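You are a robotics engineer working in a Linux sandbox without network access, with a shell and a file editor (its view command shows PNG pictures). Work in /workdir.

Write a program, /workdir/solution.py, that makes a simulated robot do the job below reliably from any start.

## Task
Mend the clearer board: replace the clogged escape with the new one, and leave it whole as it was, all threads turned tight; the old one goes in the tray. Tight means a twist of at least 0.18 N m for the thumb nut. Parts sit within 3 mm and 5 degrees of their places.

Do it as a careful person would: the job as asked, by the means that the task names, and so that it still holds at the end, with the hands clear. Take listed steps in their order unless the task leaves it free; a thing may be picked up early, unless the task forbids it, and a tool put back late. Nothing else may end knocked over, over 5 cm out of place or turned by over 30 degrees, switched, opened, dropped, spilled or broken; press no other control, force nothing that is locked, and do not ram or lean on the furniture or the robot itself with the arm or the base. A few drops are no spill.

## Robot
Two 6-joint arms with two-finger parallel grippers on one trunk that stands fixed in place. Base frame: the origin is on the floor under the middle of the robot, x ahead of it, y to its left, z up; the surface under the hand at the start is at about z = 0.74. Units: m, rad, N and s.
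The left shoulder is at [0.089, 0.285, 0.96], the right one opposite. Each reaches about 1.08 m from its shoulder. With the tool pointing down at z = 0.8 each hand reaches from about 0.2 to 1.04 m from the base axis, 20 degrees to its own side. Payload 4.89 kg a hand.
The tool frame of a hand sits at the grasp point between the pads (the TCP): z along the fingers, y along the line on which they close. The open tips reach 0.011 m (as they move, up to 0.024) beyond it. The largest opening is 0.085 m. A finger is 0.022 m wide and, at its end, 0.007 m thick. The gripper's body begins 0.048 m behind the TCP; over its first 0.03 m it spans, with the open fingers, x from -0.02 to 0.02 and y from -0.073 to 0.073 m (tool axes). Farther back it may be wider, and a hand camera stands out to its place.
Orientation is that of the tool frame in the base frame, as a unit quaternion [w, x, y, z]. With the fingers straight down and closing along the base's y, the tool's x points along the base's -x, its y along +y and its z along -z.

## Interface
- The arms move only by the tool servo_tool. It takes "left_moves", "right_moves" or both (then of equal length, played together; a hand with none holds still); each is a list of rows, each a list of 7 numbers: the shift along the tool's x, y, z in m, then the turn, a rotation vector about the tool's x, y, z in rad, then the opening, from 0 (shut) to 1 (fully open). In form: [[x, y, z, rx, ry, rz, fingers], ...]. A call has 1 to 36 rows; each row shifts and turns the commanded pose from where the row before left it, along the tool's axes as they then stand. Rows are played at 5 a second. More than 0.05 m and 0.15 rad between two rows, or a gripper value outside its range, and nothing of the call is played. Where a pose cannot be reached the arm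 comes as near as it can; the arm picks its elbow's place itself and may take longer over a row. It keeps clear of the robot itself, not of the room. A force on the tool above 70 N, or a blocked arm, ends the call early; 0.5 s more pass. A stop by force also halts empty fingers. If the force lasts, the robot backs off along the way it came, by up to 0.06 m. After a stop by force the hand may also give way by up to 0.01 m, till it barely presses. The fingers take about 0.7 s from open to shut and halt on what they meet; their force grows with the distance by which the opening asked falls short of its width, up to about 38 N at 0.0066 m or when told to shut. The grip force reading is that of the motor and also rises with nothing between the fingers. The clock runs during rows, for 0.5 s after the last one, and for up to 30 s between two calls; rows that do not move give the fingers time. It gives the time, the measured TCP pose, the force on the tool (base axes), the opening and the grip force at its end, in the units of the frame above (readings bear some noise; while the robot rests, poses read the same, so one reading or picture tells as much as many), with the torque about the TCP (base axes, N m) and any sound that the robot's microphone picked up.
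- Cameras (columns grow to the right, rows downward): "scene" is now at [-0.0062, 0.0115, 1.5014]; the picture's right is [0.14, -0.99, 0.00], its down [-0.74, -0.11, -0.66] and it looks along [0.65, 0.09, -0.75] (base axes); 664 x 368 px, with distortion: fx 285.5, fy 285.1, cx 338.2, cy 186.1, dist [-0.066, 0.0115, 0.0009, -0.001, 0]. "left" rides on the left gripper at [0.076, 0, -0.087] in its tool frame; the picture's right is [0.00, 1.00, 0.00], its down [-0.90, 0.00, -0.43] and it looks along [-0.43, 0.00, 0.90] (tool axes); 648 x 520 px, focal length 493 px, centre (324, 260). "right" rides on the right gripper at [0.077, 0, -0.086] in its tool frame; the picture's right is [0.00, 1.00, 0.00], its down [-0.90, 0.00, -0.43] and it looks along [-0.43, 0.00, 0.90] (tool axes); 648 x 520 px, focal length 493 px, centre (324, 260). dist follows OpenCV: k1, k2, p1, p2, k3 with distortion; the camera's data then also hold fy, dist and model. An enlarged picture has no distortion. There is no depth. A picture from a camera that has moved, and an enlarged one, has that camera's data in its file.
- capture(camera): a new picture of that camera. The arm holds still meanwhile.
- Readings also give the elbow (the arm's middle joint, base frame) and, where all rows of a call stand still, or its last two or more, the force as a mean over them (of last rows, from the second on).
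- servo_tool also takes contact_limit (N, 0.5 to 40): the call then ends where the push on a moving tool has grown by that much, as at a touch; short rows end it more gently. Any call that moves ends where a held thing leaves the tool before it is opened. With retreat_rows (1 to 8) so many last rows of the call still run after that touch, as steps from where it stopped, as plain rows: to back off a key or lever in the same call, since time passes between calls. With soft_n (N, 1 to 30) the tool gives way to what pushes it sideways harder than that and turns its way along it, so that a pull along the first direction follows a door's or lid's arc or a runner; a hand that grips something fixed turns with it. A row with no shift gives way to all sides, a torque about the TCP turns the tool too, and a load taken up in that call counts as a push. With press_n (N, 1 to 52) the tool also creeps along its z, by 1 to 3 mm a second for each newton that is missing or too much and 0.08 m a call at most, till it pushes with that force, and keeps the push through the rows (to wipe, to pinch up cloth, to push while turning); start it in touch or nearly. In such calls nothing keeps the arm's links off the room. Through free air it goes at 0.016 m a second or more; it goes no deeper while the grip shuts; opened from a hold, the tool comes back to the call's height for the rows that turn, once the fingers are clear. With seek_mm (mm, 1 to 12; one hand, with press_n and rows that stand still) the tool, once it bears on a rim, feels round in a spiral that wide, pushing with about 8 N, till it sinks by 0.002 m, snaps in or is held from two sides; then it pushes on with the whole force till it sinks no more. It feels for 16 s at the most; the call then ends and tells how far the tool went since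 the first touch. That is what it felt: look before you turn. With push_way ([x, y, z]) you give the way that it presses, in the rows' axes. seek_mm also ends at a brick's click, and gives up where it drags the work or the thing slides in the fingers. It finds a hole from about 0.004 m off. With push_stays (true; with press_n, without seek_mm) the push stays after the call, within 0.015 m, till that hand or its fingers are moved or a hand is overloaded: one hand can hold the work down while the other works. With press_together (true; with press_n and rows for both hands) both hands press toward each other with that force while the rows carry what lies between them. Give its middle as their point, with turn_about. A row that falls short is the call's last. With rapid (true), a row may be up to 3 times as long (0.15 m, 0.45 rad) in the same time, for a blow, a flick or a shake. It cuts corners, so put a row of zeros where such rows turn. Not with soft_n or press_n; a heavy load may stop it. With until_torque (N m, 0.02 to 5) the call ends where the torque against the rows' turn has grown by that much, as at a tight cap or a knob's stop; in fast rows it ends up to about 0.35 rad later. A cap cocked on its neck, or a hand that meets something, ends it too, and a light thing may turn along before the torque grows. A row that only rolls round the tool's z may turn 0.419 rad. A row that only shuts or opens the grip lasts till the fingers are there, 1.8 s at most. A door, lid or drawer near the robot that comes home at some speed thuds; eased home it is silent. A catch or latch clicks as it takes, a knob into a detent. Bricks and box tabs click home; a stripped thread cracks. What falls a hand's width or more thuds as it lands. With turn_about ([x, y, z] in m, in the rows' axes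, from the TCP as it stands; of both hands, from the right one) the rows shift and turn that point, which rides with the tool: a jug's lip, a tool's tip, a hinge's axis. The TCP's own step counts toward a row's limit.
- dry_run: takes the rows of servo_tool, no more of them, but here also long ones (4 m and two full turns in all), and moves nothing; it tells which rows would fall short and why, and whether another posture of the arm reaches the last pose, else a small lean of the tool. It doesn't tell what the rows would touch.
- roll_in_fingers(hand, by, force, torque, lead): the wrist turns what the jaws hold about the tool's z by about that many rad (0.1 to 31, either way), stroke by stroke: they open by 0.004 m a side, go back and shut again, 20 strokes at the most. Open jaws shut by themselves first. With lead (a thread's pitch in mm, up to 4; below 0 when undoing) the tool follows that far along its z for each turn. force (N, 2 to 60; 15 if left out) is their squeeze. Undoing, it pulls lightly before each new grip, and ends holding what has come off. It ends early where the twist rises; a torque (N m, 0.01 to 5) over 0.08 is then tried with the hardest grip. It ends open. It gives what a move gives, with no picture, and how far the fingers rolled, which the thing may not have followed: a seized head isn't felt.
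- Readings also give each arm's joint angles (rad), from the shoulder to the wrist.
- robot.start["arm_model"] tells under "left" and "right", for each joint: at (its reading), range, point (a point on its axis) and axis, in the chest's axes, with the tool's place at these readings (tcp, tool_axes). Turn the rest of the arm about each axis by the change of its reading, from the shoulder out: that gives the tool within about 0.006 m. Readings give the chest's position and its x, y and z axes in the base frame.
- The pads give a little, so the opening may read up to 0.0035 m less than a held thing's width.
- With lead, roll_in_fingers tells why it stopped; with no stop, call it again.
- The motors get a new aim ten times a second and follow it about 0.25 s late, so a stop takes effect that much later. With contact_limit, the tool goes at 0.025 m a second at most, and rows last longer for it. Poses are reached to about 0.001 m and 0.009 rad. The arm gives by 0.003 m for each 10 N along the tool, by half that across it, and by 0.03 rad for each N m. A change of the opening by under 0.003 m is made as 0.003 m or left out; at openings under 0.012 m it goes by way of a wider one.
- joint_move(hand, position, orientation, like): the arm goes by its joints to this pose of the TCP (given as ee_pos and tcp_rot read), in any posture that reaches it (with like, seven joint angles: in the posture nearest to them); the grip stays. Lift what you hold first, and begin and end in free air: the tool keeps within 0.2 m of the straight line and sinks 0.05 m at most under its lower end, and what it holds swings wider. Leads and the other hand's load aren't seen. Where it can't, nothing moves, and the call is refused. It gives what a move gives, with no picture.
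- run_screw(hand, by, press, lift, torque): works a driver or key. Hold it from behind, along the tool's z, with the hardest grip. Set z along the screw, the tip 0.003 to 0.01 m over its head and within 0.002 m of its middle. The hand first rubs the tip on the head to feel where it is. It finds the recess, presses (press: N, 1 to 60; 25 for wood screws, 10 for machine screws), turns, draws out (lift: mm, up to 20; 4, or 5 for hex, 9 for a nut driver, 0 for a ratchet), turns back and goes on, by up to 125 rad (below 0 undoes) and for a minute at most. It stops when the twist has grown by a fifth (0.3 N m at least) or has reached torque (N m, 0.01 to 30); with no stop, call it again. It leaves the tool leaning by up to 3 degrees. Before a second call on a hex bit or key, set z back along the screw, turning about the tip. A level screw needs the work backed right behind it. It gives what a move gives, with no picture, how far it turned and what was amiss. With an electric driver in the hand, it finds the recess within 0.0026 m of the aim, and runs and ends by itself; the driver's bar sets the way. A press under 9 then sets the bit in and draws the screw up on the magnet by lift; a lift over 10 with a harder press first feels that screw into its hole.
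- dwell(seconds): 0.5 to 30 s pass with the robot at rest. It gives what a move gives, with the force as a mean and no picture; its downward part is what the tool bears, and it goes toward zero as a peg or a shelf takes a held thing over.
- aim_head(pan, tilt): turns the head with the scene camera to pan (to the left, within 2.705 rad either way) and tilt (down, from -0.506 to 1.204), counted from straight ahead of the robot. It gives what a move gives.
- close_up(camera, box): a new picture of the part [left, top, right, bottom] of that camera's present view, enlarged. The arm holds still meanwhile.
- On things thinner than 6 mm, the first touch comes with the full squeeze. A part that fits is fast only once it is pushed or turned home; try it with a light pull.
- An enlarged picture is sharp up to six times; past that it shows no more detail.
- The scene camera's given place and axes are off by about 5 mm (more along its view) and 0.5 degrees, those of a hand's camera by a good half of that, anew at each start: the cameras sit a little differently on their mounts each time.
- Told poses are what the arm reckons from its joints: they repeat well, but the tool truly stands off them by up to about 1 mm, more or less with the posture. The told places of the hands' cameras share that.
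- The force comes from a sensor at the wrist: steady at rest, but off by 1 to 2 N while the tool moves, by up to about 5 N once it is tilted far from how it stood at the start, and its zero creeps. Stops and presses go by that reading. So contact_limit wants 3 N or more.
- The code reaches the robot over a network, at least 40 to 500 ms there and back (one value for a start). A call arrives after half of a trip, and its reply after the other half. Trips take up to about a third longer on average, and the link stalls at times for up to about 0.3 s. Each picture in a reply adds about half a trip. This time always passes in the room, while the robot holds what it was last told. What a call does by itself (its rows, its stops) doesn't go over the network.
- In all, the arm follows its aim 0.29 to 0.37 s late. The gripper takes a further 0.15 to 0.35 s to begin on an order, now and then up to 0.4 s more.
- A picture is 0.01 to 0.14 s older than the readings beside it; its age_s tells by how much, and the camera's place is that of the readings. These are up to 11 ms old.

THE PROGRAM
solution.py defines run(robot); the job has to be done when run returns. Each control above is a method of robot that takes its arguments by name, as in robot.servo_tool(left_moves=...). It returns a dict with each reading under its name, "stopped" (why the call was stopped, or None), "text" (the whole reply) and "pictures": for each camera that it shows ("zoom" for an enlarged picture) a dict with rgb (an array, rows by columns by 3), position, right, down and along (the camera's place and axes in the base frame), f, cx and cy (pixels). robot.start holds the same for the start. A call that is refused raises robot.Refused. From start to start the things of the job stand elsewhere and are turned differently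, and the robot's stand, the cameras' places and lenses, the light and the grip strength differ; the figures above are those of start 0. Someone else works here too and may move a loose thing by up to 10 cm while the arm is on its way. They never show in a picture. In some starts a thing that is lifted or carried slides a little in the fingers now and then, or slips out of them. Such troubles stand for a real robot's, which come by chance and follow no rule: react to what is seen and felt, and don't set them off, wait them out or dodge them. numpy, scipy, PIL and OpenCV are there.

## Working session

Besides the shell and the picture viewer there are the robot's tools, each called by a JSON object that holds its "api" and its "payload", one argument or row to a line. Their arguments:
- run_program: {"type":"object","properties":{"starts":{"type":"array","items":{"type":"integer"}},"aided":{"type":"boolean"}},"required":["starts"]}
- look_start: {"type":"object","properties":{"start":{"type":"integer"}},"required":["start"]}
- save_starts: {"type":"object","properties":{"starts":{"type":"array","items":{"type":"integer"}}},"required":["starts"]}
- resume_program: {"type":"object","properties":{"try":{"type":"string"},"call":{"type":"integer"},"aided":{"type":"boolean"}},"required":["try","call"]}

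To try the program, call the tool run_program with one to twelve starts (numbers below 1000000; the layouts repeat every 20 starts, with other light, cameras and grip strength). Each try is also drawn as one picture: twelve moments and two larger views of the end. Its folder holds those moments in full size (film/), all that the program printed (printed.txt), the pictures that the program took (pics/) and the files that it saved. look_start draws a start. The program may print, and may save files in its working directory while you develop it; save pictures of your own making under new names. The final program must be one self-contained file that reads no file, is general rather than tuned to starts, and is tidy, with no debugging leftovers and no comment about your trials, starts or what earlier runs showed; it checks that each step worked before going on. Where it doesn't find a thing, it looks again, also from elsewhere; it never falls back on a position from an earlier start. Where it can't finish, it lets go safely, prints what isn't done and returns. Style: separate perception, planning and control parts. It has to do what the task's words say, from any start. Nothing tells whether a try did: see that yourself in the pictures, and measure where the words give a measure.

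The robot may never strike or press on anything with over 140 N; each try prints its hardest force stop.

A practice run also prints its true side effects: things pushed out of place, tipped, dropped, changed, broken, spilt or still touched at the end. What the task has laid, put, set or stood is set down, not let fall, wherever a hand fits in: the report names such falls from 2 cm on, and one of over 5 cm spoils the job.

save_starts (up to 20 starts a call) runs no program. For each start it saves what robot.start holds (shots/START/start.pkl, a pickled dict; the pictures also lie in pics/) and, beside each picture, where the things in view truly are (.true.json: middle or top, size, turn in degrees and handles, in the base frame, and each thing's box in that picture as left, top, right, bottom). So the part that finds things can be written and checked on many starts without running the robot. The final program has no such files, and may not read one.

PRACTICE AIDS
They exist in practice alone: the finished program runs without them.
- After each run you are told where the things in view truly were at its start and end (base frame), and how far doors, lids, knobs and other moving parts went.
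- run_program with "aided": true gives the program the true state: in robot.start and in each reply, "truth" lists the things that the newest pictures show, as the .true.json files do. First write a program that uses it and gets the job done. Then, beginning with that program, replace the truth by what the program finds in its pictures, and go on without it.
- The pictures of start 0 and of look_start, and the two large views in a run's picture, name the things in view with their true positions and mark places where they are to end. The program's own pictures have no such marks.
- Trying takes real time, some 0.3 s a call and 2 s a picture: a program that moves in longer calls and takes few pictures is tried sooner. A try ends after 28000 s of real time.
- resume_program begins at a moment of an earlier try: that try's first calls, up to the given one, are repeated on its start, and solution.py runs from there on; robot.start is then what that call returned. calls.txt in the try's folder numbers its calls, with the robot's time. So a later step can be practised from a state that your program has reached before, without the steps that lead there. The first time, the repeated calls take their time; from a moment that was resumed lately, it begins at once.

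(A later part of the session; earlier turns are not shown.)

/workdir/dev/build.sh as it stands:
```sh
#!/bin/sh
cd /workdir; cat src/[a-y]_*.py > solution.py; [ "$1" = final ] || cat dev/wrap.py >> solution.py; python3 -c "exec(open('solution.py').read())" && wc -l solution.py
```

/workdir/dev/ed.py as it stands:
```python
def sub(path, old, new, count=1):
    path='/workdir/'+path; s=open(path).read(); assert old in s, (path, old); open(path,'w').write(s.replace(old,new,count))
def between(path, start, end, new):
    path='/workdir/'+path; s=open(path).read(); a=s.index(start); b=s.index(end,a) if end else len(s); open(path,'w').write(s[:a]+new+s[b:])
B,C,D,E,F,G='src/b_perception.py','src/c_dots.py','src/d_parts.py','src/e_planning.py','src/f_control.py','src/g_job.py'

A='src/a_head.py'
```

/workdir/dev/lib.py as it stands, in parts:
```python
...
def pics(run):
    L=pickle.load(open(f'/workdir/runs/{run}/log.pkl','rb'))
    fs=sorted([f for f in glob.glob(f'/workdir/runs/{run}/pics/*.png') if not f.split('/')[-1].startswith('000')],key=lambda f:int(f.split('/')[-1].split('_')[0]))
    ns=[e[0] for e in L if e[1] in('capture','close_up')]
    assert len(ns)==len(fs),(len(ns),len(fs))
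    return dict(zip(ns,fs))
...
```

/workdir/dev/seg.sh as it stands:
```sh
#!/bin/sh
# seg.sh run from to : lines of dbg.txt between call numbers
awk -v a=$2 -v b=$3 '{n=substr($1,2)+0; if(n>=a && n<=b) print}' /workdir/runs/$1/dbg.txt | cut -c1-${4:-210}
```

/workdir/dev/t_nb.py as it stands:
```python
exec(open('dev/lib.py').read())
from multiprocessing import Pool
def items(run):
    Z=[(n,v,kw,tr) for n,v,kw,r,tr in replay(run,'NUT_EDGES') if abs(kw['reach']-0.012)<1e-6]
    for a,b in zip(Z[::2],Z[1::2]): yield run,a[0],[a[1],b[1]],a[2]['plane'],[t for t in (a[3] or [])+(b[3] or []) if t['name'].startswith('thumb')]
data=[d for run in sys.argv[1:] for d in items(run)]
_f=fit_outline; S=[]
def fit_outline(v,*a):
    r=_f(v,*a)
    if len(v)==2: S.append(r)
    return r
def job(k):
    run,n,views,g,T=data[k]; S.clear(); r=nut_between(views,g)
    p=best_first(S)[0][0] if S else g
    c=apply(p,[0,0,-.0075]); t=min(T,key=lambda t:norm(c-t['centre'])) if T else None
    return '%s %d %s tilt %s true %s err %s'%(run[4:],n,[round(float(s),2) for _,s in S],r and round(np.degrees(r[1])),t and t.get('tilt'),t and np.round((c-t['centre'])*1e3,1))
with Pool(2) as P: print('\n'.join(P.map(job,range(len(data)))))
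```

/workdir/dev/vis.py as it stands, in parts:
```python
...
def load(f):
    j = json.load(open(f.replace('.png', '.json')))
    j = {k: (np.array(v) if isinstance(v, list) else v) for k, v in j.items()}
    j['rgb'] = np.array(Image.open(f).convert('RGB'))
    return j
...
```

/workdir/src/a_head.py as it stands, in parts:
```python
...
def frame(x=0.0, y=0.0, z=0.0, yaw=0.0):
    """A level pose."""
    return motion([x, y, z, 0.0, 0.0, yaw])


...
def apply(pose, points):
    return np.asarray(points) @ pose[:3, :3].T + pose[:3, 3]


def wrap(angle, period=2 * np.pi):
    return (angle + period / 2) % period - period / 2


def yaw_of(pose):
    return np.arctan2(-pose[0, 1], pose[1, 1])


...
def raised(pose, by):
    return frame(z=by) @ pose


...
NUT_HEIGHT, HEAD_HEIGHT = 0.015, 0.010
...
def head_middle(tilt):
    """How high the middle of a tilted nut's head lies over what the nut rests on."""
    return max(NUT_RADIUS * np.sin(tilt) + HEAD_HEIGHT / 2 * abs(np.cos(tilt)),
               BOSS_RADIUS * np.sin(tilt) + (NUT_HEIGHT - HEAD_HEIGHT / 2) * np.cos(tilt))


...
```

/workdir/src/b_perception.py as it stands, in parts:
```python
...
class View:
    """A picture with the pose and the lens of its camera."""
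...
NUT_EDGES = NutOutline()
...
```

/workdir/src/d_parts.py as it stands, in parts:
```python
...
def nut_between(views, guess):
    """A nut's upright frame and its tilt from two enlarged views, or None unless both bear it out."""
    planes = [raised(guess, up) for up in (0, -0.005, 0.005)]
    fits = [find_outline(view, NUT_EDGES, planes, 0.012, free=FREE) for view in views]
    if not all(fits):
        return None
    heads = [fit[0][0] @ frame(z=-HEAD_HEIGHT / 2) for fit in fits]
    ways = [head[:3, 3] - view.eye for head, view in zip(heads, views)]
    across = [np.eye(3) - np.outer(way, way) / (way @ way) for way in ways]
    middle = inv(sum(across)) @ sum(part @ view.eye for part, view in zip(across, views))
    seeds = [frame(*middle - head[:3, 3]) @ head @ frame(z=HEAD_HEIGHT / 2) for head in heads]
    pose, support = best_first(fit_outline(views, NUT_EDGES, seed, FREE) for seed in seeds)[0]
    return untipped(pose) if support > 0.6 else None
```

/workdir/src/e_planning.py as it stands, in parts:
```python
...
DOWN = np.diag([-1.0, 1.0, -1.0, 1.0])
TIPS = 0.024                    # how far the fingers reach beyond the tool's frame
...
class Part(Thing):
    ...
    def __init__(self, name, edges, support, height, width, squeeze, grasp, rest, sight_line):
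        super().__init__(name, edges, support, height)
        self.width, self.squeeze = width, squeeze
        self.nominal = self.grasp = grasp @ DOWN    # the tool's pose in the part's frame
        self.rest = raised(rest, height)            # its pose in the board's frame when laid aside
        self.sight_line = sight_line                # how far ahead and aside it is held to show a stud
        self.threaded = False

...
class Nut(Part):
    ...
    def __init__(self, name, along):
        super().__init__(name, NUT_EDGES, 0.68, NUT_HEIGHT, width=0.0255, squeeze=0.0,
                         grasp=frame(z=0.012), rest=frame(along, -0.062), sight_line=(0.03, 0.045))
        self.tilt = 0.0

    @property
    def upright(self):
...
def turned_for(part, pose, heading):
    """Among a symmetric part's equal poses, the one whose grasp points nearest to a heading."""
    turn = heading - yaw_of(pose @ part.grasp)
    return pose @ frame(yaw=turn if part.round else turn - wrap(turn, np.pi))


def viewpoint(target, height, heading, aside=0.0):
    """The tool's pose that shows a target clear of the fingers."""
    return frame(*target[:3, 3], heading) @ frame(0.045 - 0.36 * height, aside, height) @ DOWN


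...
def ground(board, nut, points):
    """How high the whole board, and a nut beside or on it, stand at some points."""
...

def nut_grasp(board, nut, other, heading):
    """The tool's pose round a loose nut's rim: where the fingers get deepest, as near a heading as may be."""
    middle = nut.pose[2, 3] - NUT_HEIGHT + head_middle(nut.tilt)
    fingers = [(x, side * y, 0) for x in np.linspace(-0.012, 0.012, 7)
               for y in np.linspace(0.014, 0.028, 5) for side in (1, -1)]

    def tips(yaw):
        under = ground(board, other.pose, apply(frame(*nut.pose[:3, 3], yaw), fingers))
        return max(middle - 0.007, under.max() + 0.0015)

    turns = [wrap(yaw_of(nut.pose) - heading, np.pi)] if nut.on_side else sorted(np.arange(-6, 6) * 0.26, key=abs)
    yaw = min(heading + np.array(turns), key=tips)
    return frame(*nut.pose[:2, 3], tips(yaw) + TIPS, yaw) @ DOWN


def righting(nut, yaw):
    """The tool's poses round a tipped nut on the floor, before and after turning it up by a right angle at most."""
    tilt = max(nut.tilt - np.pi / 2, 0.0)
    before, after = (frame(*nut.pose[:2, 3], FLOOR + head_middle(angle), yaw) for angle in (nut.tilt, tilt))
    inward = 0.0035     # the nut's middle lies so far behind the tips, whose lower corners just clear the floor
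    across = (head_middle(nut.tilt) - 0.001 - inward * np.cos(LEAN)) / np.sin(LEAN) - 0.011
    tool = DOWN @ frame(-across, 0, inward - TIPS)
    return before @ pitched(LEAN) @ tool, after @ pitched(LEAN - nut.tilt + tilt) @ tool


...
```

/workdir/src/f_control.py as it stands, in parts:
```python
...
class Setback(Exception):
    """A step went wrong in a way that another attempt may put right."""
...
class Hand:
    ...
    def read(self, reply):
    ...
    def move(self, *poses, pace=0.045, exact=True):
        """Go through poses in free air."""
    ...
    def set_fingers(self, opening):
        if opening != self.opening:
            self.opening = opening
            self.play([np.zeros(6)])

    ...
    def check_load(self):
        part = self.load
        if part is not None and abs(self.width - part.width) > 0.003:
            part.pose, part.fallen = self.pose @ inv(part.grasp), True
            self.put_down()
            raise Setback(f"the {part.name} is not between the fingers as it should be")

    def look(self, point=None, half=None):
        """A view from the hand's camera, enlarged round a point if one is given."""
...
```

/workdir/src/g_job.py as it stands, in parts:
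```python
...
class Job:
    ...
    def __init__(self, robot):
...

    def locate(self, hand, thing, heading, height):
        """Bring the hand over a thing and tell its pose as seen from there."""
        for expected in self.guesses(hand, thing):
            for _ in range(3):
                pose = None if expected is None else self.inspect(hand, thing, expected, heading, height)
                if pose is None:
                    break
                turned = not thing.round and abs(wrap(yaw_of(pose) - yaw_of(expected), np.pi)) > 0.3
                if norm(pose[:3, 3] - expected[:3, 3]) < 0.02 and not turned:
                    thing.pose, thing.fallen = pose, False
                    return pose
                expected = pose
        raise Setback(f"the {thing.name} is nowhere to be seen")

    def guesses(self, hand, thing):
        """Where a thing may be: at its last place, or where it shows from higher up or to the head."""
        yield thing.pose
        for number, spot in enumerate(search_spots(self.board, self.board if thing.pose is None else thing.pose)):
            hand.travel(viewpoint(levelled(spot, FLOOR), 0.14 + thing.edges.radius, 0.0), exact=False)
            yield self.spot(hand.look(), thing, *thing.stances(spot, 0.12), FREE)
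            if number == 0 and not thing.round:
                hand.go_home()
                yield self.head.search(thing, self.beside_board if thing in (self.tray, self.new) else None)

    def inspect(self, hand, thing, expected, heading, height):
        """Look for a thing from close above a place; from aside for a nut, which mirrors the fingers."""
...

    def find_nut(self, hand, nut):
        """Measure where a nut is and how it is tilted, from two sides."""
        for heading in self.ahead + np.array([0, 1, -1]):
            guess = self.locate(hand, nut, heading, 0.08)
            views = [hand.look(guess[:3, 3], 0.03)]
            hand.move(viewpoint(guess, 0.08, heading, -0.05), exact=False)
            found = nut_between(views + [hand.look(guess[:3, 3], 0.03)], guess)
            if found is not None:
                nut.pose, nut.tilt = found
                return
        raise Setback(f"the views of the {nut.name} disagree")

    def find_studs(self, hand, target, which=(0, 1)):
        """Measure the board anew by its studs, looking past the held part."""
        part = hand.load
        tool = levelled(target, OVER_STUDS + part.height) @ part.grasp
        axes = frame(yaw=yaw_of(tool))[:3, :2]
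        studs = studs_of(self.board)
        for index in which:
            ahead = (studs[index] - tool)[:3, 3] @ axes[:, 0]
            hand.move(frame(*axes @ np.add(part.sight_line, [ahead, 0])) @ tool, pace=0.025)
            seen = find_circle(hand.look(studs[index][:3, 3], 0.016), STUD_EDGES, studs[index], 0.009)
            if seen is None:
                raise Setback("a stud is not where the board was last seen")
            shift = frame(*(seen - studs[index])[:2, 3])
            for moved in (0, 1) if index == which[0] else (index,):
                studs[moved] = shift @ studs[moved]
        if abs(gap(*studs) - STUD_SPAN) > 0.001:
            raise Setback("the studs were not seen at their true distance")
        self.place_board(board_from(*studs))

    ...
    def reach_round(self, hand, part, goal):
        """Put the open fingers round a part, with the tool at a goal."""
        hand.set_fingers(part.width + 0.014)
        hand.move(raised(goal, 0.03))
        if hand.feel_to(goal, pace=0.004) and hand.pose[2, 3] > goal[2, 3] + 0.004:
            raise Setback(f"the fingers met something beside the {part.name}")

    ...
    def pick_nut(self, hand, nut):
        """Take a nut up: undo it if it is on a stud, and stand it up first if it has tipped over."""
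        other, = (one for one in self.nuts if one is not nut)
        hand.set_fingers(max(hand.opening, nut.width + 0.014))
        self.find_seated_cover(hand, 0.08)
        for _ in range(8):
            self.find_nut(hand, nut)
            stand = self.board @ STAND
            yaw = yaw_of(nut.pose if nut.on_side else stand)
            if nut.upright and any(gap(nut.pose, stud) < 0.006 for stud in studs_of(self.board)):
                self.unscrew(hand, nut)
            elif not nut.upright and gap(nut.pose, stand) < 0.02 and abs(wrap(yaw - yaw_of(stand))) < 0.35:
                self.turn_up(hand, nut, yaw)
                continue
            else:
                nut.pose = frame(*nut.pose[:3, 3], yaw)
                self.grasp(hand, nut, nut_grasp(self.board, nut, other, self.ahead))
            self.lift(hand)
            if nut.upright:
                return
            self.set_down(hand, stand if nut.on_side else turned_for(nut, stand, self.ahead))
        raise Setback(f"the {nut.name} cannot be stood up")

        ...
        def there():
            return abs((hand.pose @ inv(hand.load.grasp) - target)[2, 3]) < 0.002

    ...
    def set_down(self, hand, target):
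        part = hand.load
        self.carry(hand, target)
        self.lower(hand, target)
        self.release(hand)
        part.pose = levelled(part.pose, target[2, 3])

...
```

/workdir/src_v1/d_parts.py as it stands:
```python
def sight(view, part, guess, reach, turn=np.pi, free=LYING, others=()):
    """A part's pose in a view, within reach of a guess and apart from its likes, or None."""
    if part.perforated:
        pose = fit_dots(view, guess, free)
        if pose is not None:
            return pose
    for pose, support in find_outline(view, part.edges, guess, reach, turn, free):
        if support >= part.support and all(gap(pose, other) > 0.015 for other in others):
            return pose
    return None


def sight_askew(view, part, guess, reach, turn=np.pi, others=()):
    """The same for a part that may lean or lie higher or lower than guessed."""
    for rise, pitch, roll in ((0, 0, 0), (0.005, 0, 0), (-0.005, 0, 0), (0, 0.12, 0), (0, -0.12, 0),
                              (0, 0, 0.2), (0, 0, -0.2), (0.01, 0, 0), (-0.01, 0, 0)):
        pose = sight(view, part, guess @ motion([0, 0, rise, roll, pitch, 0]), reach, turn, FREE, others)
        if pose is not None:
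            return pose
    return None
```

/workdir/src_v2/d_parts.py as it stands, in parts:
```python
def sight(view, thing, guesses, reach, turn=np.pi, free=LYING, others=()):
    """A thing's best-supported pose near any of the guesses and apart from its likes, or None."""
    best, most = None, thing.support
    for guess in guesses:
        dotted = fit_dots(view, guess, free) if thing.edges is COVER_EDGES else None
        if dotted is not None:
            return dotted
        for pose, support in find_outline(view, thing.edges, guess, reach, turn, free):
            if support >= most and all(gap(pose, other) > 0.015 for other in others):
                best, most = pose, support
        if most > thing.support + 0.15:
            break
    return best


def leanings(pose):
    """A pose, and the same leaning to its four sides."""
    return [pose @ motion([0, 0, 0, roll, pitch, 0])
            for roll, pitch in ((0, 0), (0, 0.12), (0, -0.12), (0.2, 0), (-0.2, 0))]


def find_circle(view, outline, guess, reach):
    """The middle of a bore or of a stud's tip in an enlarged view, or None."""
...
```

```bash
cd /workdir; python3 - <<'EOF'
s=open('dev/t_nb.py').read()
s=s.replace("    for a,b in zip(Z[::2],Z[1::2]): yield","    F=pics(run); ks=sorted(F)\n    for a,b in zip(Z[::2],Z[1::2]):\n        v=View(load(F[ks[ks.index(a[0])-1]])); v.pose=a[1].pose; a=(a[0],v,*a[2:])\n        yield")
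open('dev/t_nb.py','w').write(s)
EOF
time python3 dev/t_nb.py 018_start6 018_start7 018_start9 018_start15 | head -90
```

```text
start6 36 [0.92, 0.91] tilt 2 true 0 err [-1.1  0.9 -0.7]
start6 95 [0.94, 0.94] tilt 2 true 0 err [-1.1  1.3 -0.5]
start6 116 [0.45, 0.21] tilt None true 90 err [-89.1 -73.7 -20.7]
start6 163 [0.0, 0.11] tilt None true 90 err [-114.6  208.3   23.9]
start6 196 [0.0, 0.12] tilt None true 90 err [-111.7  208.8   19.3]
start6 229 [0.0, 0.13] tilt None true 90 err [-110.9  206.9   16.3]
start6 258 [0.0, 0.13] tilt None true 90 err [-111.4  206.7   17.1]
start6 279 [0.07, 0.07] tilt None true 90 err [-19.5  87.5 -11.2]
start6 288 [0.74, 0.74] tilt 90 true 90 err [-1.2  0.8 -0.1]
start6 303 [0.81, 0.81] tilt 90 true 90 err [-0.9  1.2 -0.3]
start6 316 [0.95, 0.95] tilt 2 true 0 err [-1.1  0.5 -0.6]
start6 334 [0.81, 0.8] tilt 90 true 90 err [-0.7  1.  -0.6]
start6 348 [0.82, 0.81] tilt 90 true 90 err [-1.5  0.9  0.2]
start6 362 [0.81, 0.81] tilt 90 true 90 err [-1.3  1.   0.3]
start6 376 [0.87, 0.87] tilt 90 true 90 err [-1.2  1.3 -0.3]
start6 390 [0.87, 0.87] tilt 90 true 90 err [-0.8  0.5  0. ]
start6 404 [0.85, 0.85] tilt 90 true 90 err [-1.2  1.4 -0.3]
start6 418 [0.78, 0.78] tilt 90 true 90 err [-0.7  1.2 -0.4]
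start6 432 [0.74, 0.75] tilt 90 true 90 err [-0.9  0.5 -0.2]
start7 36 [0.75, 0.75] tilt 3 true 0 err [1.1 0.8 0.1]
start7 95 [0.88, 0.93] tilt 1 true 0 err [ 1.8  0.4 -0.5]
start7 112 [0.89, 0.9] tilt 1 true 0 err [ 1.5  0.8 -0.6]
start7 129 [0.14, 0.08] tilt None true 90 err [ -41.8 -113.1   -8.8]
start7 138 [0.75, 0.75] tilt 91 true 90 err [ 2.   0.8 -1.9]
start7 153 [0.8, 0.79] tilt 90 true 90 err [ 1.9  0.7 -1.6]
start7 166 [0.86, 0.86] tilt 1 true 0 err [ 1.1  0.9 -0.5]
start7 171 [0.88, 0.88] tilt 2 true 0 err [ 1.   0.7 -0. ]
start7 189 [0.83, 0.83] tilt 38 true 37 err [ 0.7  0.4 -0.8]
start7 204 [0.93, 0.92] tilt 1 true 0 err [ 1.7  0.8 -0.3]
start7 222 [0.87, 0.87] tilt 1 true 0 err [ 1.6  0.6 -0.9]
start7 240 [0.83, 0.81] tilt 2 true 0 err [0.6 1.1 0.5]
start7 294 [0.85, 0.82] tilt 1 true 0 err [ 1.3  0.5 -0.8]
start7 320 [0.79, 0.79] tilt 4 true 0 err [ 1.   0.1 -0. ]
start9 36 [0.91, 0.91] tilt 2 true 0 err [-0.2  1.4 -0.7]
start9 95 [0.94, 0.95] tilt 2 true 0 err [-0.1  1.4 -1.2]
start9 112 [0.91, 0.91] tilt 2 true 0 err [-0.2  1.1 -0.4]
start9 123 [0.96, 0.96] tilt 2 true 0 err [ 0.1  1.3 -0.5]
start9 134 [0.88, 0.89] tilt 1 true 0 err [ 0.6  1.2 -1.6]
start9 145 [0.96, 0.96] tilt 2 true 0 err [ 0.1  1.2 -1. ]
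start9 156 [0.97, 0.96] tilt 2 true 0 err [-0.1  1.3 -0.6]
start9 167 [0.94, 0.95] tilt 2 true 0 err [-0.1  1.3 -0.1]
start9 178 [0.96, 0.96] tilt 2 true 0 err [-0.2  1.3 -0.5]
start9 189 [0.95, 0.94] tilt 2 true 0 err [ 0.1  1.4 -0.7]
start15 36 [0.92, 0.93] tilt 2 true 0 err [-1.4 -0.3 -0.8]
start15 95 [0.93, 0.93] tilt 180 true 180 err [-1.  -0.3 -0.5]
start15 110 [0.95, 0.95] tilt 180 true 180 err [-1.6 -0.1 -0.4]
start15 123 [0.85, 0.85] tilt 90 true 90 err [-1.  -0.4 -0.8]
start15 136 [0.92, 0.92] tilt 2 true 0 err [-1.  -0.3 -0.9]
start15 154 [0.64, 0.64] tilt 92 true 90 err [-0.6  0.2 -1. ]
start15 169 [0.85, 0.85] tilt 90 true 90 err [-0.9  0.  -0.6]
start15 182 [0.96, 0.96] tilt 2 true 0 err [-1.4 -0.2 -0.5]
start15 200 [0.96, 0.96] tilt 2 true 0 err [-1.1 -0.6 -0.5]
start15 217 [0.95, 0.95] tilt 2 true 0 err [-1.4 -0.2 -0.7]
start15 234 [0.88, 0.88] tilt 39 true 38 err [-1.3 -0.7 -0.9]
start15 248 [0.88, 0.88] tilt 14 true 14 err [-0.5 -0.4 -0.2]
start15 262 [0.91, 0.94] tilt 14 true 14 err [-0.6 -0.3 -0.3]
start15 276 [0.94, 0.93] tilt 14 true 14 err [-0.7 -0.2 -0.2]
start15 290 [0.9, 0.9] tilt 2 true 0 err [-1.7 -0.2  0. ]
start15 308 [0.94, 0.94] tilt 2 true 0 err [-0.7 -0.8 -0.9]
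start15 360 [0.89, 0.89] tilt 2 true 0 err [-1.1  0.  -0.9]
start15 386 [0.92, 0.93] tilt 2 true 0 err [-0.9 -0.4 -0.6]
real	1m15.915s
user	2m19.002s
sys	0m0.350s
```

```bash
cd /workdir; cat > /tmp/e2.py <<'EOF'
exec(open('/workdir/dev/ed.py').read())
sub(D,'support > 0.6 else None\n\n\n','support > 0.55 else None\n\n\n') if open('/workdir/'+D).read().count('support > 0.6 else None') else None
between(E,'def nut_grasp(','def righting(','''def nut_grasp(board, nut, other, heading):
    """The tool's pose round a loose nut: where the fingers get deepest, as near a heading as may be."""
    middle = nut.pose[2, 3] - NUT_HEIGHT + head_middle(nut.tilt)
    fingers = np.array([(x, side * y, 2 * max(y - 0.025, 0)) for x in np.linspace(-0.012, 0.012, 7)
                        for y in np.linspace(0.0145, 0.042, 12) for side in (1, -1)])

    def tips(spot):
        under = ground(board, other.pose, apply(spot, fingers)) - fingers[:, 2]
        return max(middle - 0.007, under.max() + 0.0015)

    if nut.on_side:
        turns = [wrap(yaw_of(nut.pose) + turn - heading, np.pi) for turn in (0, np.pi / 2)]
    else:
        turns = sorted(np.arange(-6, 6) * np.pi / 12, key=abs)
    spot = min((frame(*nut.pose[:2, 3], 0, heading + turn) @ frame(shift)
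                for shift in (0, 0.004, -0.004, 0.008, -0.008) for turn in turns), key=tips)
    return raised(spot, tips(spot) + TIPS) @ DOWN


''')
sub(E,'''        self.width, self.squeeze = width, squeeze
''','''        self.width, self.squeeze = width, squeeze
        self.least_width = width
''')
sub(E,'''        super().__init__(name, NUT_EDGES, 0.68,''','''        super().__init__(name, NUT_EDGES, 0.72,''')
sub(E,'''        self.tilt = 0.0

''','''        self.least_width = NUT_HEIGHT
        self.tilt = 0.0

''')
sub(F,'''abs(self.width - part.width) > 0.003:''','''not part.least_width - 0.003 < self.width < part.width + 0.003:''')
between(G,'    def locate(','    def guesses(','''    def locate(self, hand, thing, heading, height):
        """Bring the hand over a thing and tell its pose as seen from there."""
        for pose in self.sightings(hand, thing, heading, height):
            thing.pose, thing.fallen = pose, False
            return pose
        raise Setback(f"the {thing.name} is nowhere to be seen")

    def sightings(self, hand, thing, heading, height):
        """Follow up each guess, and yield the thing's pose wherever it shows from right above."""
        for expected in self.guesses(hand, thing):
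            for _ in range(3):
                pose = None if expected is None else self.inspect(hand, thing, expected, heading, height)
                if pose is None:
                    break
                turned = not thing.round and abs(wrap(yaw_of(pose) - yaw_of(expected), np.pi)) > 0.3
                if norm(pose[:3, 3] - expected[:3, 3]) < 0.02 and not turned:
                    yield pose
                    break
                expected = pose

''')
between(G,'    def find_nut(','    def find_studs(','''    def find_nut(self, hand, nut):
        """Measure where a nut is and how it is tilted, from two sides."""
        for number, guess in enumerate(self.sightings(hand, nut, self.ahead, 0.08)):
            views = []
            for aside in (0.05, -0.05):
                hand.move(viewpoint(guess, 0.08, self.ahead + (0, 1, -1)[number % 3], aside), exact=False)
                views.append(hand.look(guess[:3, 3], 0.03))
            found = nut_between(views, guess)
            if found is not None:
                (nut.pose, nut.tilt), nut.fallen = found, False
                return
        raise Setback(f"the {nut.name} is nowhere to be seen")

''')
sub(G,'''        hand.set_fingers(part.width + 0.014)
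        hand.move(raised(goal, 0.03))''','''        hand.set_fingers(part.width + (0.008 if part.round else 0.014))
        hand.move(raised(goal, 0.03))''')
sub(G,'''            if nut.upright:
                return
            self.set_down(hand, stand if nut.on_side else turned_for(nut, stand, self.ahead))
''','''            if nut.upright and norm((inv(nut.grasp) @ nut.nominal)[:3, 3]) < 0.003:
                return
            backward = abs(wrap(yaw_of(stand @ nut.grasp) - self.ahead)) > 2.2
            self.set_down(hand, stand @ frame(yaw=np.pi * backward))
''')
EOF
python3 /tmp/e2.py; grep -n "support > 0" src/d_parts.py; sed -n '/def pick_nut/,/def turn_up/p' src/g_job.py
```

```text
44:    return untipped(pose) if support > 0.55 else None
    def pick_nut(self, hand, nut):
        """Take a nut up: undo it if it is on a stud, and stand it up first if it has tipped over."""
        other, = (one for one in self.nuts if one is not nut)
        hand.set_fingers(max(hand.opening, nut.width + 0.014))
        self.find_seated_cover(hand, 0.08)
        for _ in range(8):
            self.find_nut(hand, nut)
            stand = self.board @ STAND
            yaw = yaw_of(nut.pose if nut.on_side else stand)
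            if nut.upright and any(gap(nut.pose, stud) < 0.006 for stud in studs_of(self.board)):
                self.unscrew(hand, nut)
            elif not nut.upright and gap(nut.pose, stand) < 0.02 and abs(wrap(yaw - yaw_of(stand))) < 0.35:
                self.turn_up(hand, nut, yaw)
                continue
            else:
                nut.pose = frame(*nut.pose[:3, 3], yaw)
                self.grasp(hand, nut, nut_grasp(self.board, nut, other, self.ahead))
            self.lift(hand)
            if nut.upright and norm((inv(nut.grasp) @ nut.nominal)[:3, 3]) < 0.003:
                return
            backward = abs(wrap(yaw_of(stand @ nut.grasp) - self.ahead)) > 2.2
            self.set_down(hand, stand @ frame(yaw=np.pi * backward))
        raise Setback(f"the {nut.name} cannot be stood up")

    def turn_up(self, hand, nut, yaw):
```

```bash
cd /workdir; dev/seg.sh 018_start15 230 292 230 | grep -v "find NUT" | head -90
```

```text
[230]    l t471 6 rows  [491.9 174.2 848.9] j7 0.079 F [0.9, 0.9, 1.0] Tz 0.0 w 0.0405 0.1  
[231]   sight left nut 27 (466.8 127.2 769.0 | 168.8 tilt 0.0) -> (467.2 126.7 768.4 | 168.0 tilt 0.0) [[0.87, 0.83, 0.81]]
[233]    l t478 4 rows  [476.   74.9 848.9] j7 0.276 F [0.8, 1.3, 0.5] Tz -0.01 w 0.0405 0.1  
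[234] between ('(467.2 126.7 767.8 | 165.9 tilt 0.0)', 'TILT 38')
[235]    l t481 3 rows  [468.5 126.9 827.7] j7 0.106 F [0.9, 0.2, 0.4] Tz 0.0 w 0.0405 0.1  
[236]    l t484 9 rows {'contact_limit': 4.0} [469.  126.6 798. ] j7 0.106 F [1.0, 0.7, 0.7] Tz 0.01 w 0.0405 0.1  
[237]    l t485 1 rows  [468.6 127.3 797.7] j7 0.106 F [1.1, 0.7, 0.5] Tz 0.0 w 0.0 25.4  
[238]    l t487 1 rows  [468.6 127.3 797.7] j7 0.106 F [1.1, 0.7, 0.5] Tz 0.0 w 0.038 0.2  
[238] >>> Setback: the left nut is not between the fingers as it should be
[239]    l t490 12 rows  [ 441.3   68.7 1044.8] j7 0.316 F [1.2, 1.2, 0.5] Tz -0.03 w 0.038 0.0  
[240]    TRUE [('thumb n', 0.468, 0.128, 0.763, 53.0, 14)]
[240]   sight board 1 (495.4 58.7 764.0 | 80.4 tilt 0.0) -> (494.5 59.8 764.0 | 80.3 tilt 0.0) [[0.95, 0.83, 0.78]]
[241]    l t492 1 rows  [ 441.4   68.7 1044.8] j7 0.316 F [1.3, 0.9, 0.7] Tz -0.03 w 0.038 0.0  
[242]    l t495 11 rows  [511.4  58.  852.2] j7 0.274 F [1.0, 0.6, 1.1] Tz -0.01 w 0.038 0.1  
[243]   sight cover 1 (494.5 59.8 772.0 | 80.3 tilt 0.0) -> (495.4 58.5 772.0 | 80.4 tilt 0.0) []
[244]    l t497 8 rows  [492.6 173.5 865.7] j7 0.077 F [0.8, -0.1, 1.0] Tz -0.02 w 0.038 0.0  
[245]   sight left nut 27 (467.6 126.7 769.0 | -14.2 tilt 0.0) -> (467.3 127.6 767.5 | 173.7 tilt 0.0) [[0.98, 0.92, 0.88]]
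[247]    l t503 4 rows  [476.   75.5 848. ] j7 0.271 F [0.9, 1.2, 0.6] Tz -0.02 w 0.038 0.0  
[248] between ('(467.0 127.8 768.2 | 164.9 tilt 0.0)', 'TILT 14')
[249]    l t507 3 rows  [467.7 127.8 827.8] j7 0.084 F [1.2, 0.0, 0.7] Tz -0.05 w 0.038 0.2  
[250]    l t510 9 rows {'contact_limit': 4.0} [468.1 128.1 798. ] j7 0.084 F [0.8, 0.2, 1.2] Tz 0.0 w 0.038 0.1  
[251]    l t511 1 rows  [468.1 128.1 798. ] j7 0.084 F [1.0, 0.2, 1.1] Tz 0.0 w 0.0 28.5  
[252]    l t512 1 rows  [468.1 128.1 798. ] j7 0.084 F [1.0, 0.2, 1.1] Tz 0.0 w 0.038 0.0  
[252] >>> Setback: the left nut is not between the fingers as it should be
[253]    l t516 12 rows  [ 441.4   68.2 1044. ] j7 0.318 F [1.4, 0.5, 0.7] Tz 0.0 w 0.038 0.0  
[254]   sight board 1 (495.4 58.5 764.0 | 80.4 tilt 0.0) -> (494.8 59.5 764.0 | 80.4 tilt 0.0) [[0.95, 0.83, 0.8]]
[255]    l t517 1 rows  [ 441.5   68.3 1044. ] j7 0.318 F [1.5, 0.5, 0.5] Tz -0.01 w 0.038 0.0  
[256]    l t520 11 rows  [511.5  56.8 851.8] j7 0.278 F [0.7, 0.6, 1.4] Tz -0.01 w 0.038 0.0  
[257]   sight cover 1 (494.8 59.5 772.0 | 80.4 tilt 0.0) -> (495.5 58.4 772.0 | 80.4 tilt 0.0) []
[258]    l t523 8 rows  [492.  174.3 865.8] j7 0.079 F [0.9, 0.3, 0.5] Tz 0.0 w 0.038 0.1  
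[259]   sight left nut 27 (467.2 127.5 769.0 | -15.2 tilt 0.0) -> (467.4 127.3 766.4 | 172.5 tilt 0.0) [[0.93, 0.93, 0.88]]
[261]    l t529 4 rows  [475.7  75.4 846.6] j7 0.274 F [1.4, 0.6, 0.7] Tz -0.02 w 0.038 0.1  
[262] between ('(466.9 127.9 768.1 | 164.8 tilt 0.0)', 'TILT 14')
[263]    l t532 3 rows  [467.8 128.4 828.1] j7 0.084 F [0.8, 0.4, 1.3] Tz -0.01 w 0.038 0.0  
[264]    l t535 9 rows {'contact_limit': 4.0} [468.2 128.2 797.7] j7 0.086 F [1.1, 0.7, 1.3] Tz 0.0 w 0.038 0.1  
[265]    l t536 1 rows  [468.2 128.2 797.7] j7 0.086 F [1.0, 0.5, 1.3] Tz 0.0 w 0.0 28.3  
[266]    l t538 1 rows  [468.2 128.2 797.7] j7 0.086 F [1.0, 0.6, 1.3] Tz 0.0 w 0.038 0.1  
[266] >>> Setback: the left nut is not between the fingers as it should be
[267]    l t541 12 rows  [ 441.6   68.4 1043.9] j7 0.316 F [0.8, 0.9, 0.7] Tz 0.0 w 0.038 0.1  
[268]   sight board 1 (495.5 58.4 764.0 | 80.4 tilt 0.0) -> (495.0 59.7 764.0 | 80.4 tilt 0.0) [[0.92, 0.81, 0.74]]
[269]    l t542 1 rows  [ 441.6   68.5 1043.9] j7 0.316 F [0.8, 1.1, 0.7] Tz -0.01 w 0.038 0.0  
[270]    l t546 11 rows  [511.5  57.3 851.9] j7 0.276 F [0.9, 0.5, 0.8] Tz 0.0 w 0.038 0.1  
[271]   sight cover 1 (495.0 59.7 772.0 | 80.4 tilt 0.0) -> (495.2 58.5 772.0 | 80.4 tilt 0.0) []
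[272]    l t548 8 rows  [492.1 174.8 865.9] j7 0.075 F [0.7, 0.1, 0.8] Tz -0.01 w 0.038 0.1  
[273]   sight left nut 27 (467.0 127.8 769.0 | -15.1 tilt 0.0) -> (467.4 127.4 766.6 | 170.2 tilt 0.0) [[0.95, 0.95, 0.95]]
[275]    l t554 4 rows  [476.3  75.2 846.8] j7 0.274 F [0.8, 0.8, 0.2] Tz -0.02 w 0.038 0.0  
[276] between ('(466.9 127.9 768.2 | 164.8 tilt 0.0)', 'TILT 15')
[277]    l t558 3 rows  [468.5 128.5 828.2] j7 0.086 F [0.6, 0.0, 0.6] Tz -0.01 w 0.038 0.0  
[278]    l t560 9 rows {'contact_limit': 4.0} [468.6 128.4 797.6] j7 0.087 F [0.9, 0.4, 1.0] Tz 0.0 w 0.038 0.1  
[279]    l t562 1 rows  [468.6 128.4 797.5] j7 0.087 F [0.8, 0.3, 1.2] Tz 0.0 w 0.0 27.8  
[280]    l t563 1 rows  [468.6 128.4 797.5] j7 0.087 F [1.0, 0.3, 1.2] Tz -0.01 w 0.038 0.0  
[280] >>> Setback: the left nut is not between the fingers as it should be
[281]    l t566 12 rows  [ 441.1   68.8 1043.9] j7 0.312 F [1.1, 1.0, 0.7] Tz -0.01 w 0.038 0.1  
[282]    TRUE [('thumb n', 0.469, 0.128, 0.762, 53.0, 0)]
[282]   sight board 1 (495.2 58.5 764.0 | 80.4 tilt 0.0) -> (494.8 59.7 764.0 | 80.4 tilt 0.0) [[0.94, 0.84, 0.8]]
[283]    l t568 1 rows  [ 441.2   68.9 1043.9] j7 0.312 F [0.9, 1.0, 0.6] Tz 0.0 w 0.038 0.1  
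[284]    l t571 11 rows  [512.1  58.3 852. ] j7 0.271 F [0.6, 0.3, 1.2] Tz -0.01 w 0.038 0.0  
[285]   sight cover 1 (494.8 59.7 772.0 | 80.4 tilt 0.0) -> (495.4 58.4 772.0 | 80.4 tilt 0.0) []
[286]    l t573 8 rows  [492.6 175.2 864.9] j7 0.08 F [0.7, 0.4, 0.8] Tz -0.01 w 0.038 0.0  
[287]   sight left nut 27 (467.7 127.9 769.0 | -15.1 tilt 0.0) -> (467.5 127.9 769.3 | -78.6 tilt 0.0) [[0.97, 0.96, 0.95]]
[289]    l t579 4 rows  [476.1  76.5 849.7] j7 0.278 F [0.9, 0.7, 0.7] Tz -0.01 w 0.038 0.1  
[290] between ('(467.5 127.7 769.1 | -7.9 tilt 0.0)', 'TILT 1')
[291]    l t583 3 rows  [468.4 128.1 811.3] j7 0.183 F [1.1, 0.1, 0.9] Tz -0.01 w 0.038 0.1  
[292]    l t586 9 rows {'contact_limit': 4.0} [468.6 128.2 781.4] j7 0.183 F [0.5, 0.3, 1.1] Tz -0.01 w 0.038 0.1  
```

```bash
cd /workdir; echo '{"mode":"nutdrop","n":5}' > dev/cfg.json; dev/build.sh
```

```text
1515 solution.py
```

{"api": "run_program", "payload": {
  "starts": [6,15,9,3],
  "aided": true
}}

```text
start 6: the program ran to its end; ended at 770 s after 392 calls; force stops 0; side effects: none; picture: runs/019_start6/film.png
truly, at the start (base frame, m): clearer board middle [0.608, -0.009, 0.761], turned -76.0 degrees; new escape middle [0.589, 0.393, 0.748], turned -106.0 degrees; perforated cover middle [0.608, -0.009, 0.778], turned -76.0 degrees; thumb nut middle [0.596, 0.04, 0.78], turned -76.0 degrees; thumb nut middle [0.62, -0.057, 0.78], turned -76.0 degrees; clogged escape middle [0.608, -0.009, 0.762], turned -76.0 degrees; tray top [0.544, -0.375, 0.744], turned -101.0 degrees; tray middle [0.544, -0.375, 0.756], turned -101.0 degrees
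truly, at the end (base frame, m): clearer board middle [0.608, -0.009, 0.761], turned -76.0 degrees; new escape middle [0.589, 0.393, 0.748], turned -106.0 degrees; perforated cover middle [0.608, -0.009, 0.778], turned -76.0 degrees; thumb nut middle [0.596, 0.04, 0.78], turned -171.0 degrees; thumb nut middle [0.621, -0.057, 0.78], turned -28.0 degrees; clogged escape middle [0.608, -0.009, 0.762], turned -76.0 degrees; tray top [0.544, -0.375, 0.744], turned -101.0 degrees; tray middle [0.544, -0.375, 0.756], turned -101.0 degrees; separator middle [0.625, -0.861, 0.792], turned 0.0 degrees; separator middle [0.625, -0.896, 0.792], turned 0.0 degrees; separator middle [0.625, -0.929, 0.792], turned 0.0 degrees
[84] # drop
[103] # drop
[167] # drop
[186] # drop
[205] # drop
[364] # breakaway left nut [14, 3, 18, 22, 17, 13, 9, 7, 5, 3, 2, 1, 1, 2]
[391] # breakaway right nut [19, 8, 11, 6, 6, 5, 5, 2, 1, 1, 3, 0, 2, 1]

start 15: the program ran to its end; ended at 1325 s after 437 calls; force stops 0; side effects: none; picture: runs/019_start15/film.png
truly, at the start (base frame, m): clearer board middle [0.496, 0.059, 0.761], turned -100.0 degrees; new escape middle [0.447, 0.395, 0.748], turned 166.0 degrees; perforated cover middle [0.496, 0.059, 0.778], turned -100.0 degrees; thumb nut middle [0.505, 0.108, 0.78], turned -100.0 degrees; thumb nut middle [0.488, 0.01, 0.78], turned -100.0 degrees; clogged escape middle [0.496, 0.059, 0.762], turned -100.0 degrees; tray top [0.444, -0.323, 0.744], turned -109.0 degrees; leaflet middle [0.822, 0.004, 0.873], turned -90.0 degrees; tray middle [0.444, -0.323, 0.756], turned -109.0 degrees
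truly, at the end (base frame, m): clearer board middle [0.496, 0.059, 0.761], turned -100.0 degrees; new escape middle [0.447, 0.395, 0.748], turned 166.0 degrees; perforated cover middle [0.496, 0.059, 0.778], turned -100.0 degrees; thumb nut middle [0.45, 0.163, 0.767], turned -65.0 degrees; thumb nut middle [0.488, 0.01, 0.78], turned -100.0 degrees; clogged escape middle [0.496, 0.059, 0.762], turned -100.0 degrees; tray top [0.444, -0.323, 0.744], turned -109.0 degrees; separator middle [0.525, -0.811, 0.792], turned 0.0 degrees; separator middle [0.525, -0.846, 0.792], turned 0.0 degrees; tray middle [0.444, -0.323, 0.756], turned -109.0 degrees
[97] # drop
[161] # drop
[198] Setback: the left nut is nowhere to be seen
[236] Setback: the left nut is nowhere to be seen
[274] Setback: the left nut is nowhere to be seen
[310] Setback: the left nut is nowhere to be seen
[354] Setback: the left nut is nowhere to be seen
[382] Setback: the left nut is nowhere to be seen
[410] Setback: the left nut is nowhere to be seen
[436] Setback: the left nut is nowhere to be seen
[436] Stopped, as there were too many setbacks. Not done: pick, drop, pick, drop, pick, drop, pick, aside, tightening the left nut, undo, undo.

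start 9: the program ran to its end; ended at 1248 s after 417 calls; force stops 0; side effects: none; picture: runs/019_start9/film.png
truly, at the start (base frame, m): clearer board middle [0.65, 0.017, 0.761], turned -89.0 degrees; new escape middle [0.588, 0.382, 0.748], turned -120.0 degrees; perforated cover middle [0.65, 0.017, 0.778], turned -89.0 degrees; thumb nut middle [0.649, 0.067, 0.78], turned -89.0 degrees; thumb nut middle [0.65, -0.033, 0.78], turned -89.0 degrees; clogged escape middle [0.65, 0.017, 0.762], turned -89.0 degrees; tray top [0.634, -0.328, 0.744], turned -110.0 degrees; tray middle [0.634, -0.328, 0.756], turned -110.0 degrees
truly, at the end (base frame, m): clearer board middle [0.65, 0.017, 0.761], turned -89.0 degrees; new escape middle [0.588, 0.382, 0.748], turned -120.0 degrees; perforated cover middle [0.65, 0.017, 0.778], turned -89.0 degrees; thumb nut middle [0.638, 0.121, 0.767], turned -101.0 degrees; thumb nut middle [0.651, -0.033, 0.78], turned -89.0 degrees; clogged escape middle [0.65, 0.017, 0.762], turned -89.0 degrees; tray top [0.634, -0.328, 0.744], turned -110.0 degrees; separator middle [0.625, -0.861, 0.792], turned 0.0 degrees; separator middle [0.625, -0.896, 0.792], turned 0.0 degrees; tray middle [0.634, -0.328, 0.756], turned -110.0 degrees; separator middle [0.625, -0.929, 0.792], turned 0.0 degrees
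[94] # drop
[113] # drop
[153] Setback: the left nut is not between the fingers as it should be
[184] Setback: the left nut is nowhere to be seen
[212] Setback: the left nut is nowhere to be seen
[240] Setback: the left nut is nowhere to be seen
[286] Setback: the left nut is nowhere to be seen
[330] Setback: the left nut is nowhere to be seen
[374] Setback: the left nut is nowhere to be seen
[416] Setback: the left nut is nowhere to be seen
[416] Stopped, as there were too many setbacks. Not done: pick, drop, pick, drop, pick, drop, pick, aside, tightening the left nut, undo, undo.

start 3: the program ran to its end; ended at 1087 s after 340 calls; force stops 0; side effects: none; picture: runs/019_start3/film.png
truly, at the start (base frame, m): clearer board middle [0.422, 0.051, 0.761], turned -90.0 degrees; new escape middle [0.59, 0.446, 0.748], turned -25.0 degrees; perforated cover middle [0.422, 0.051, 0.778], turned -90.0 degrees; thumb nut middle [0.422, 0.101, 0.78], turned -90.0 degrees; thumb nut middle [0.422, 0.001, 0.78], turned -90.0 degrees; clogged escape middle [0.422, 0.051, 0.762], turned -90.0 degrees; tray top [0.606, -0.273, 0.744], turned -98.0 degrees; tray middle [0.606, -0.273, 0.756], turned -98.0 degrees; leaflet middle [0.843, 0.062, 0.873], turned -77.0 degrees; clay plant pot middle [0.9, -0.39, 0.81], turned -98.0 degrees
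truly, at the end (base frame, m): clearer board middle [0.422, 0.051, 0.761], turned -90.0 degrees; new escape middle [0.59, 0.446, 0.748], turned -25.0 degrees; perforated cover middle [0.422, 0.051, 0.778], turned -90.0 degrees; thumb nut middle [0.415, 0.091, 0.782], turned -28.0 degrees; thumb nut middle [0.422, 0.001, 0.78], turned -90.0 degrees; clogged escape middle [0.422, 0.051, 0.762], turned -90.0 degrees; tray top [0.606, -0.273, 0.744], turned -98.0 degrees; separator middle [0.525, -0.761, 0.792], turned 0.0 degrees; separator middle [0.525, -0.796, 0.792], turned 0.0 degrees; separator middle [0.525, -0.829, 0.792], turned 0.0 degrees
[93] # drop
[112] # drop
[139] Setback: the left nut is nowhere to be seen
[169] Setback: the left nut is nowhere to be seen
[197] Setback: the left nut is nowhere to be seen
[229] Setback: the left nut is nowhere to be seen
[255] Setback: the left nut is nowhere to be seen
[283] Setback: the left nut is nowhere to be seen
[315] Setback: the left nut is nowhere to be seen
[339] Setback: the left nut is nowhere to be seen
[339] Stopped, as there were too many setbacks. Not done: pick, drop, pick, drop, pick, drop, pick, aside, tightening the left nut, undo, undo.
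```

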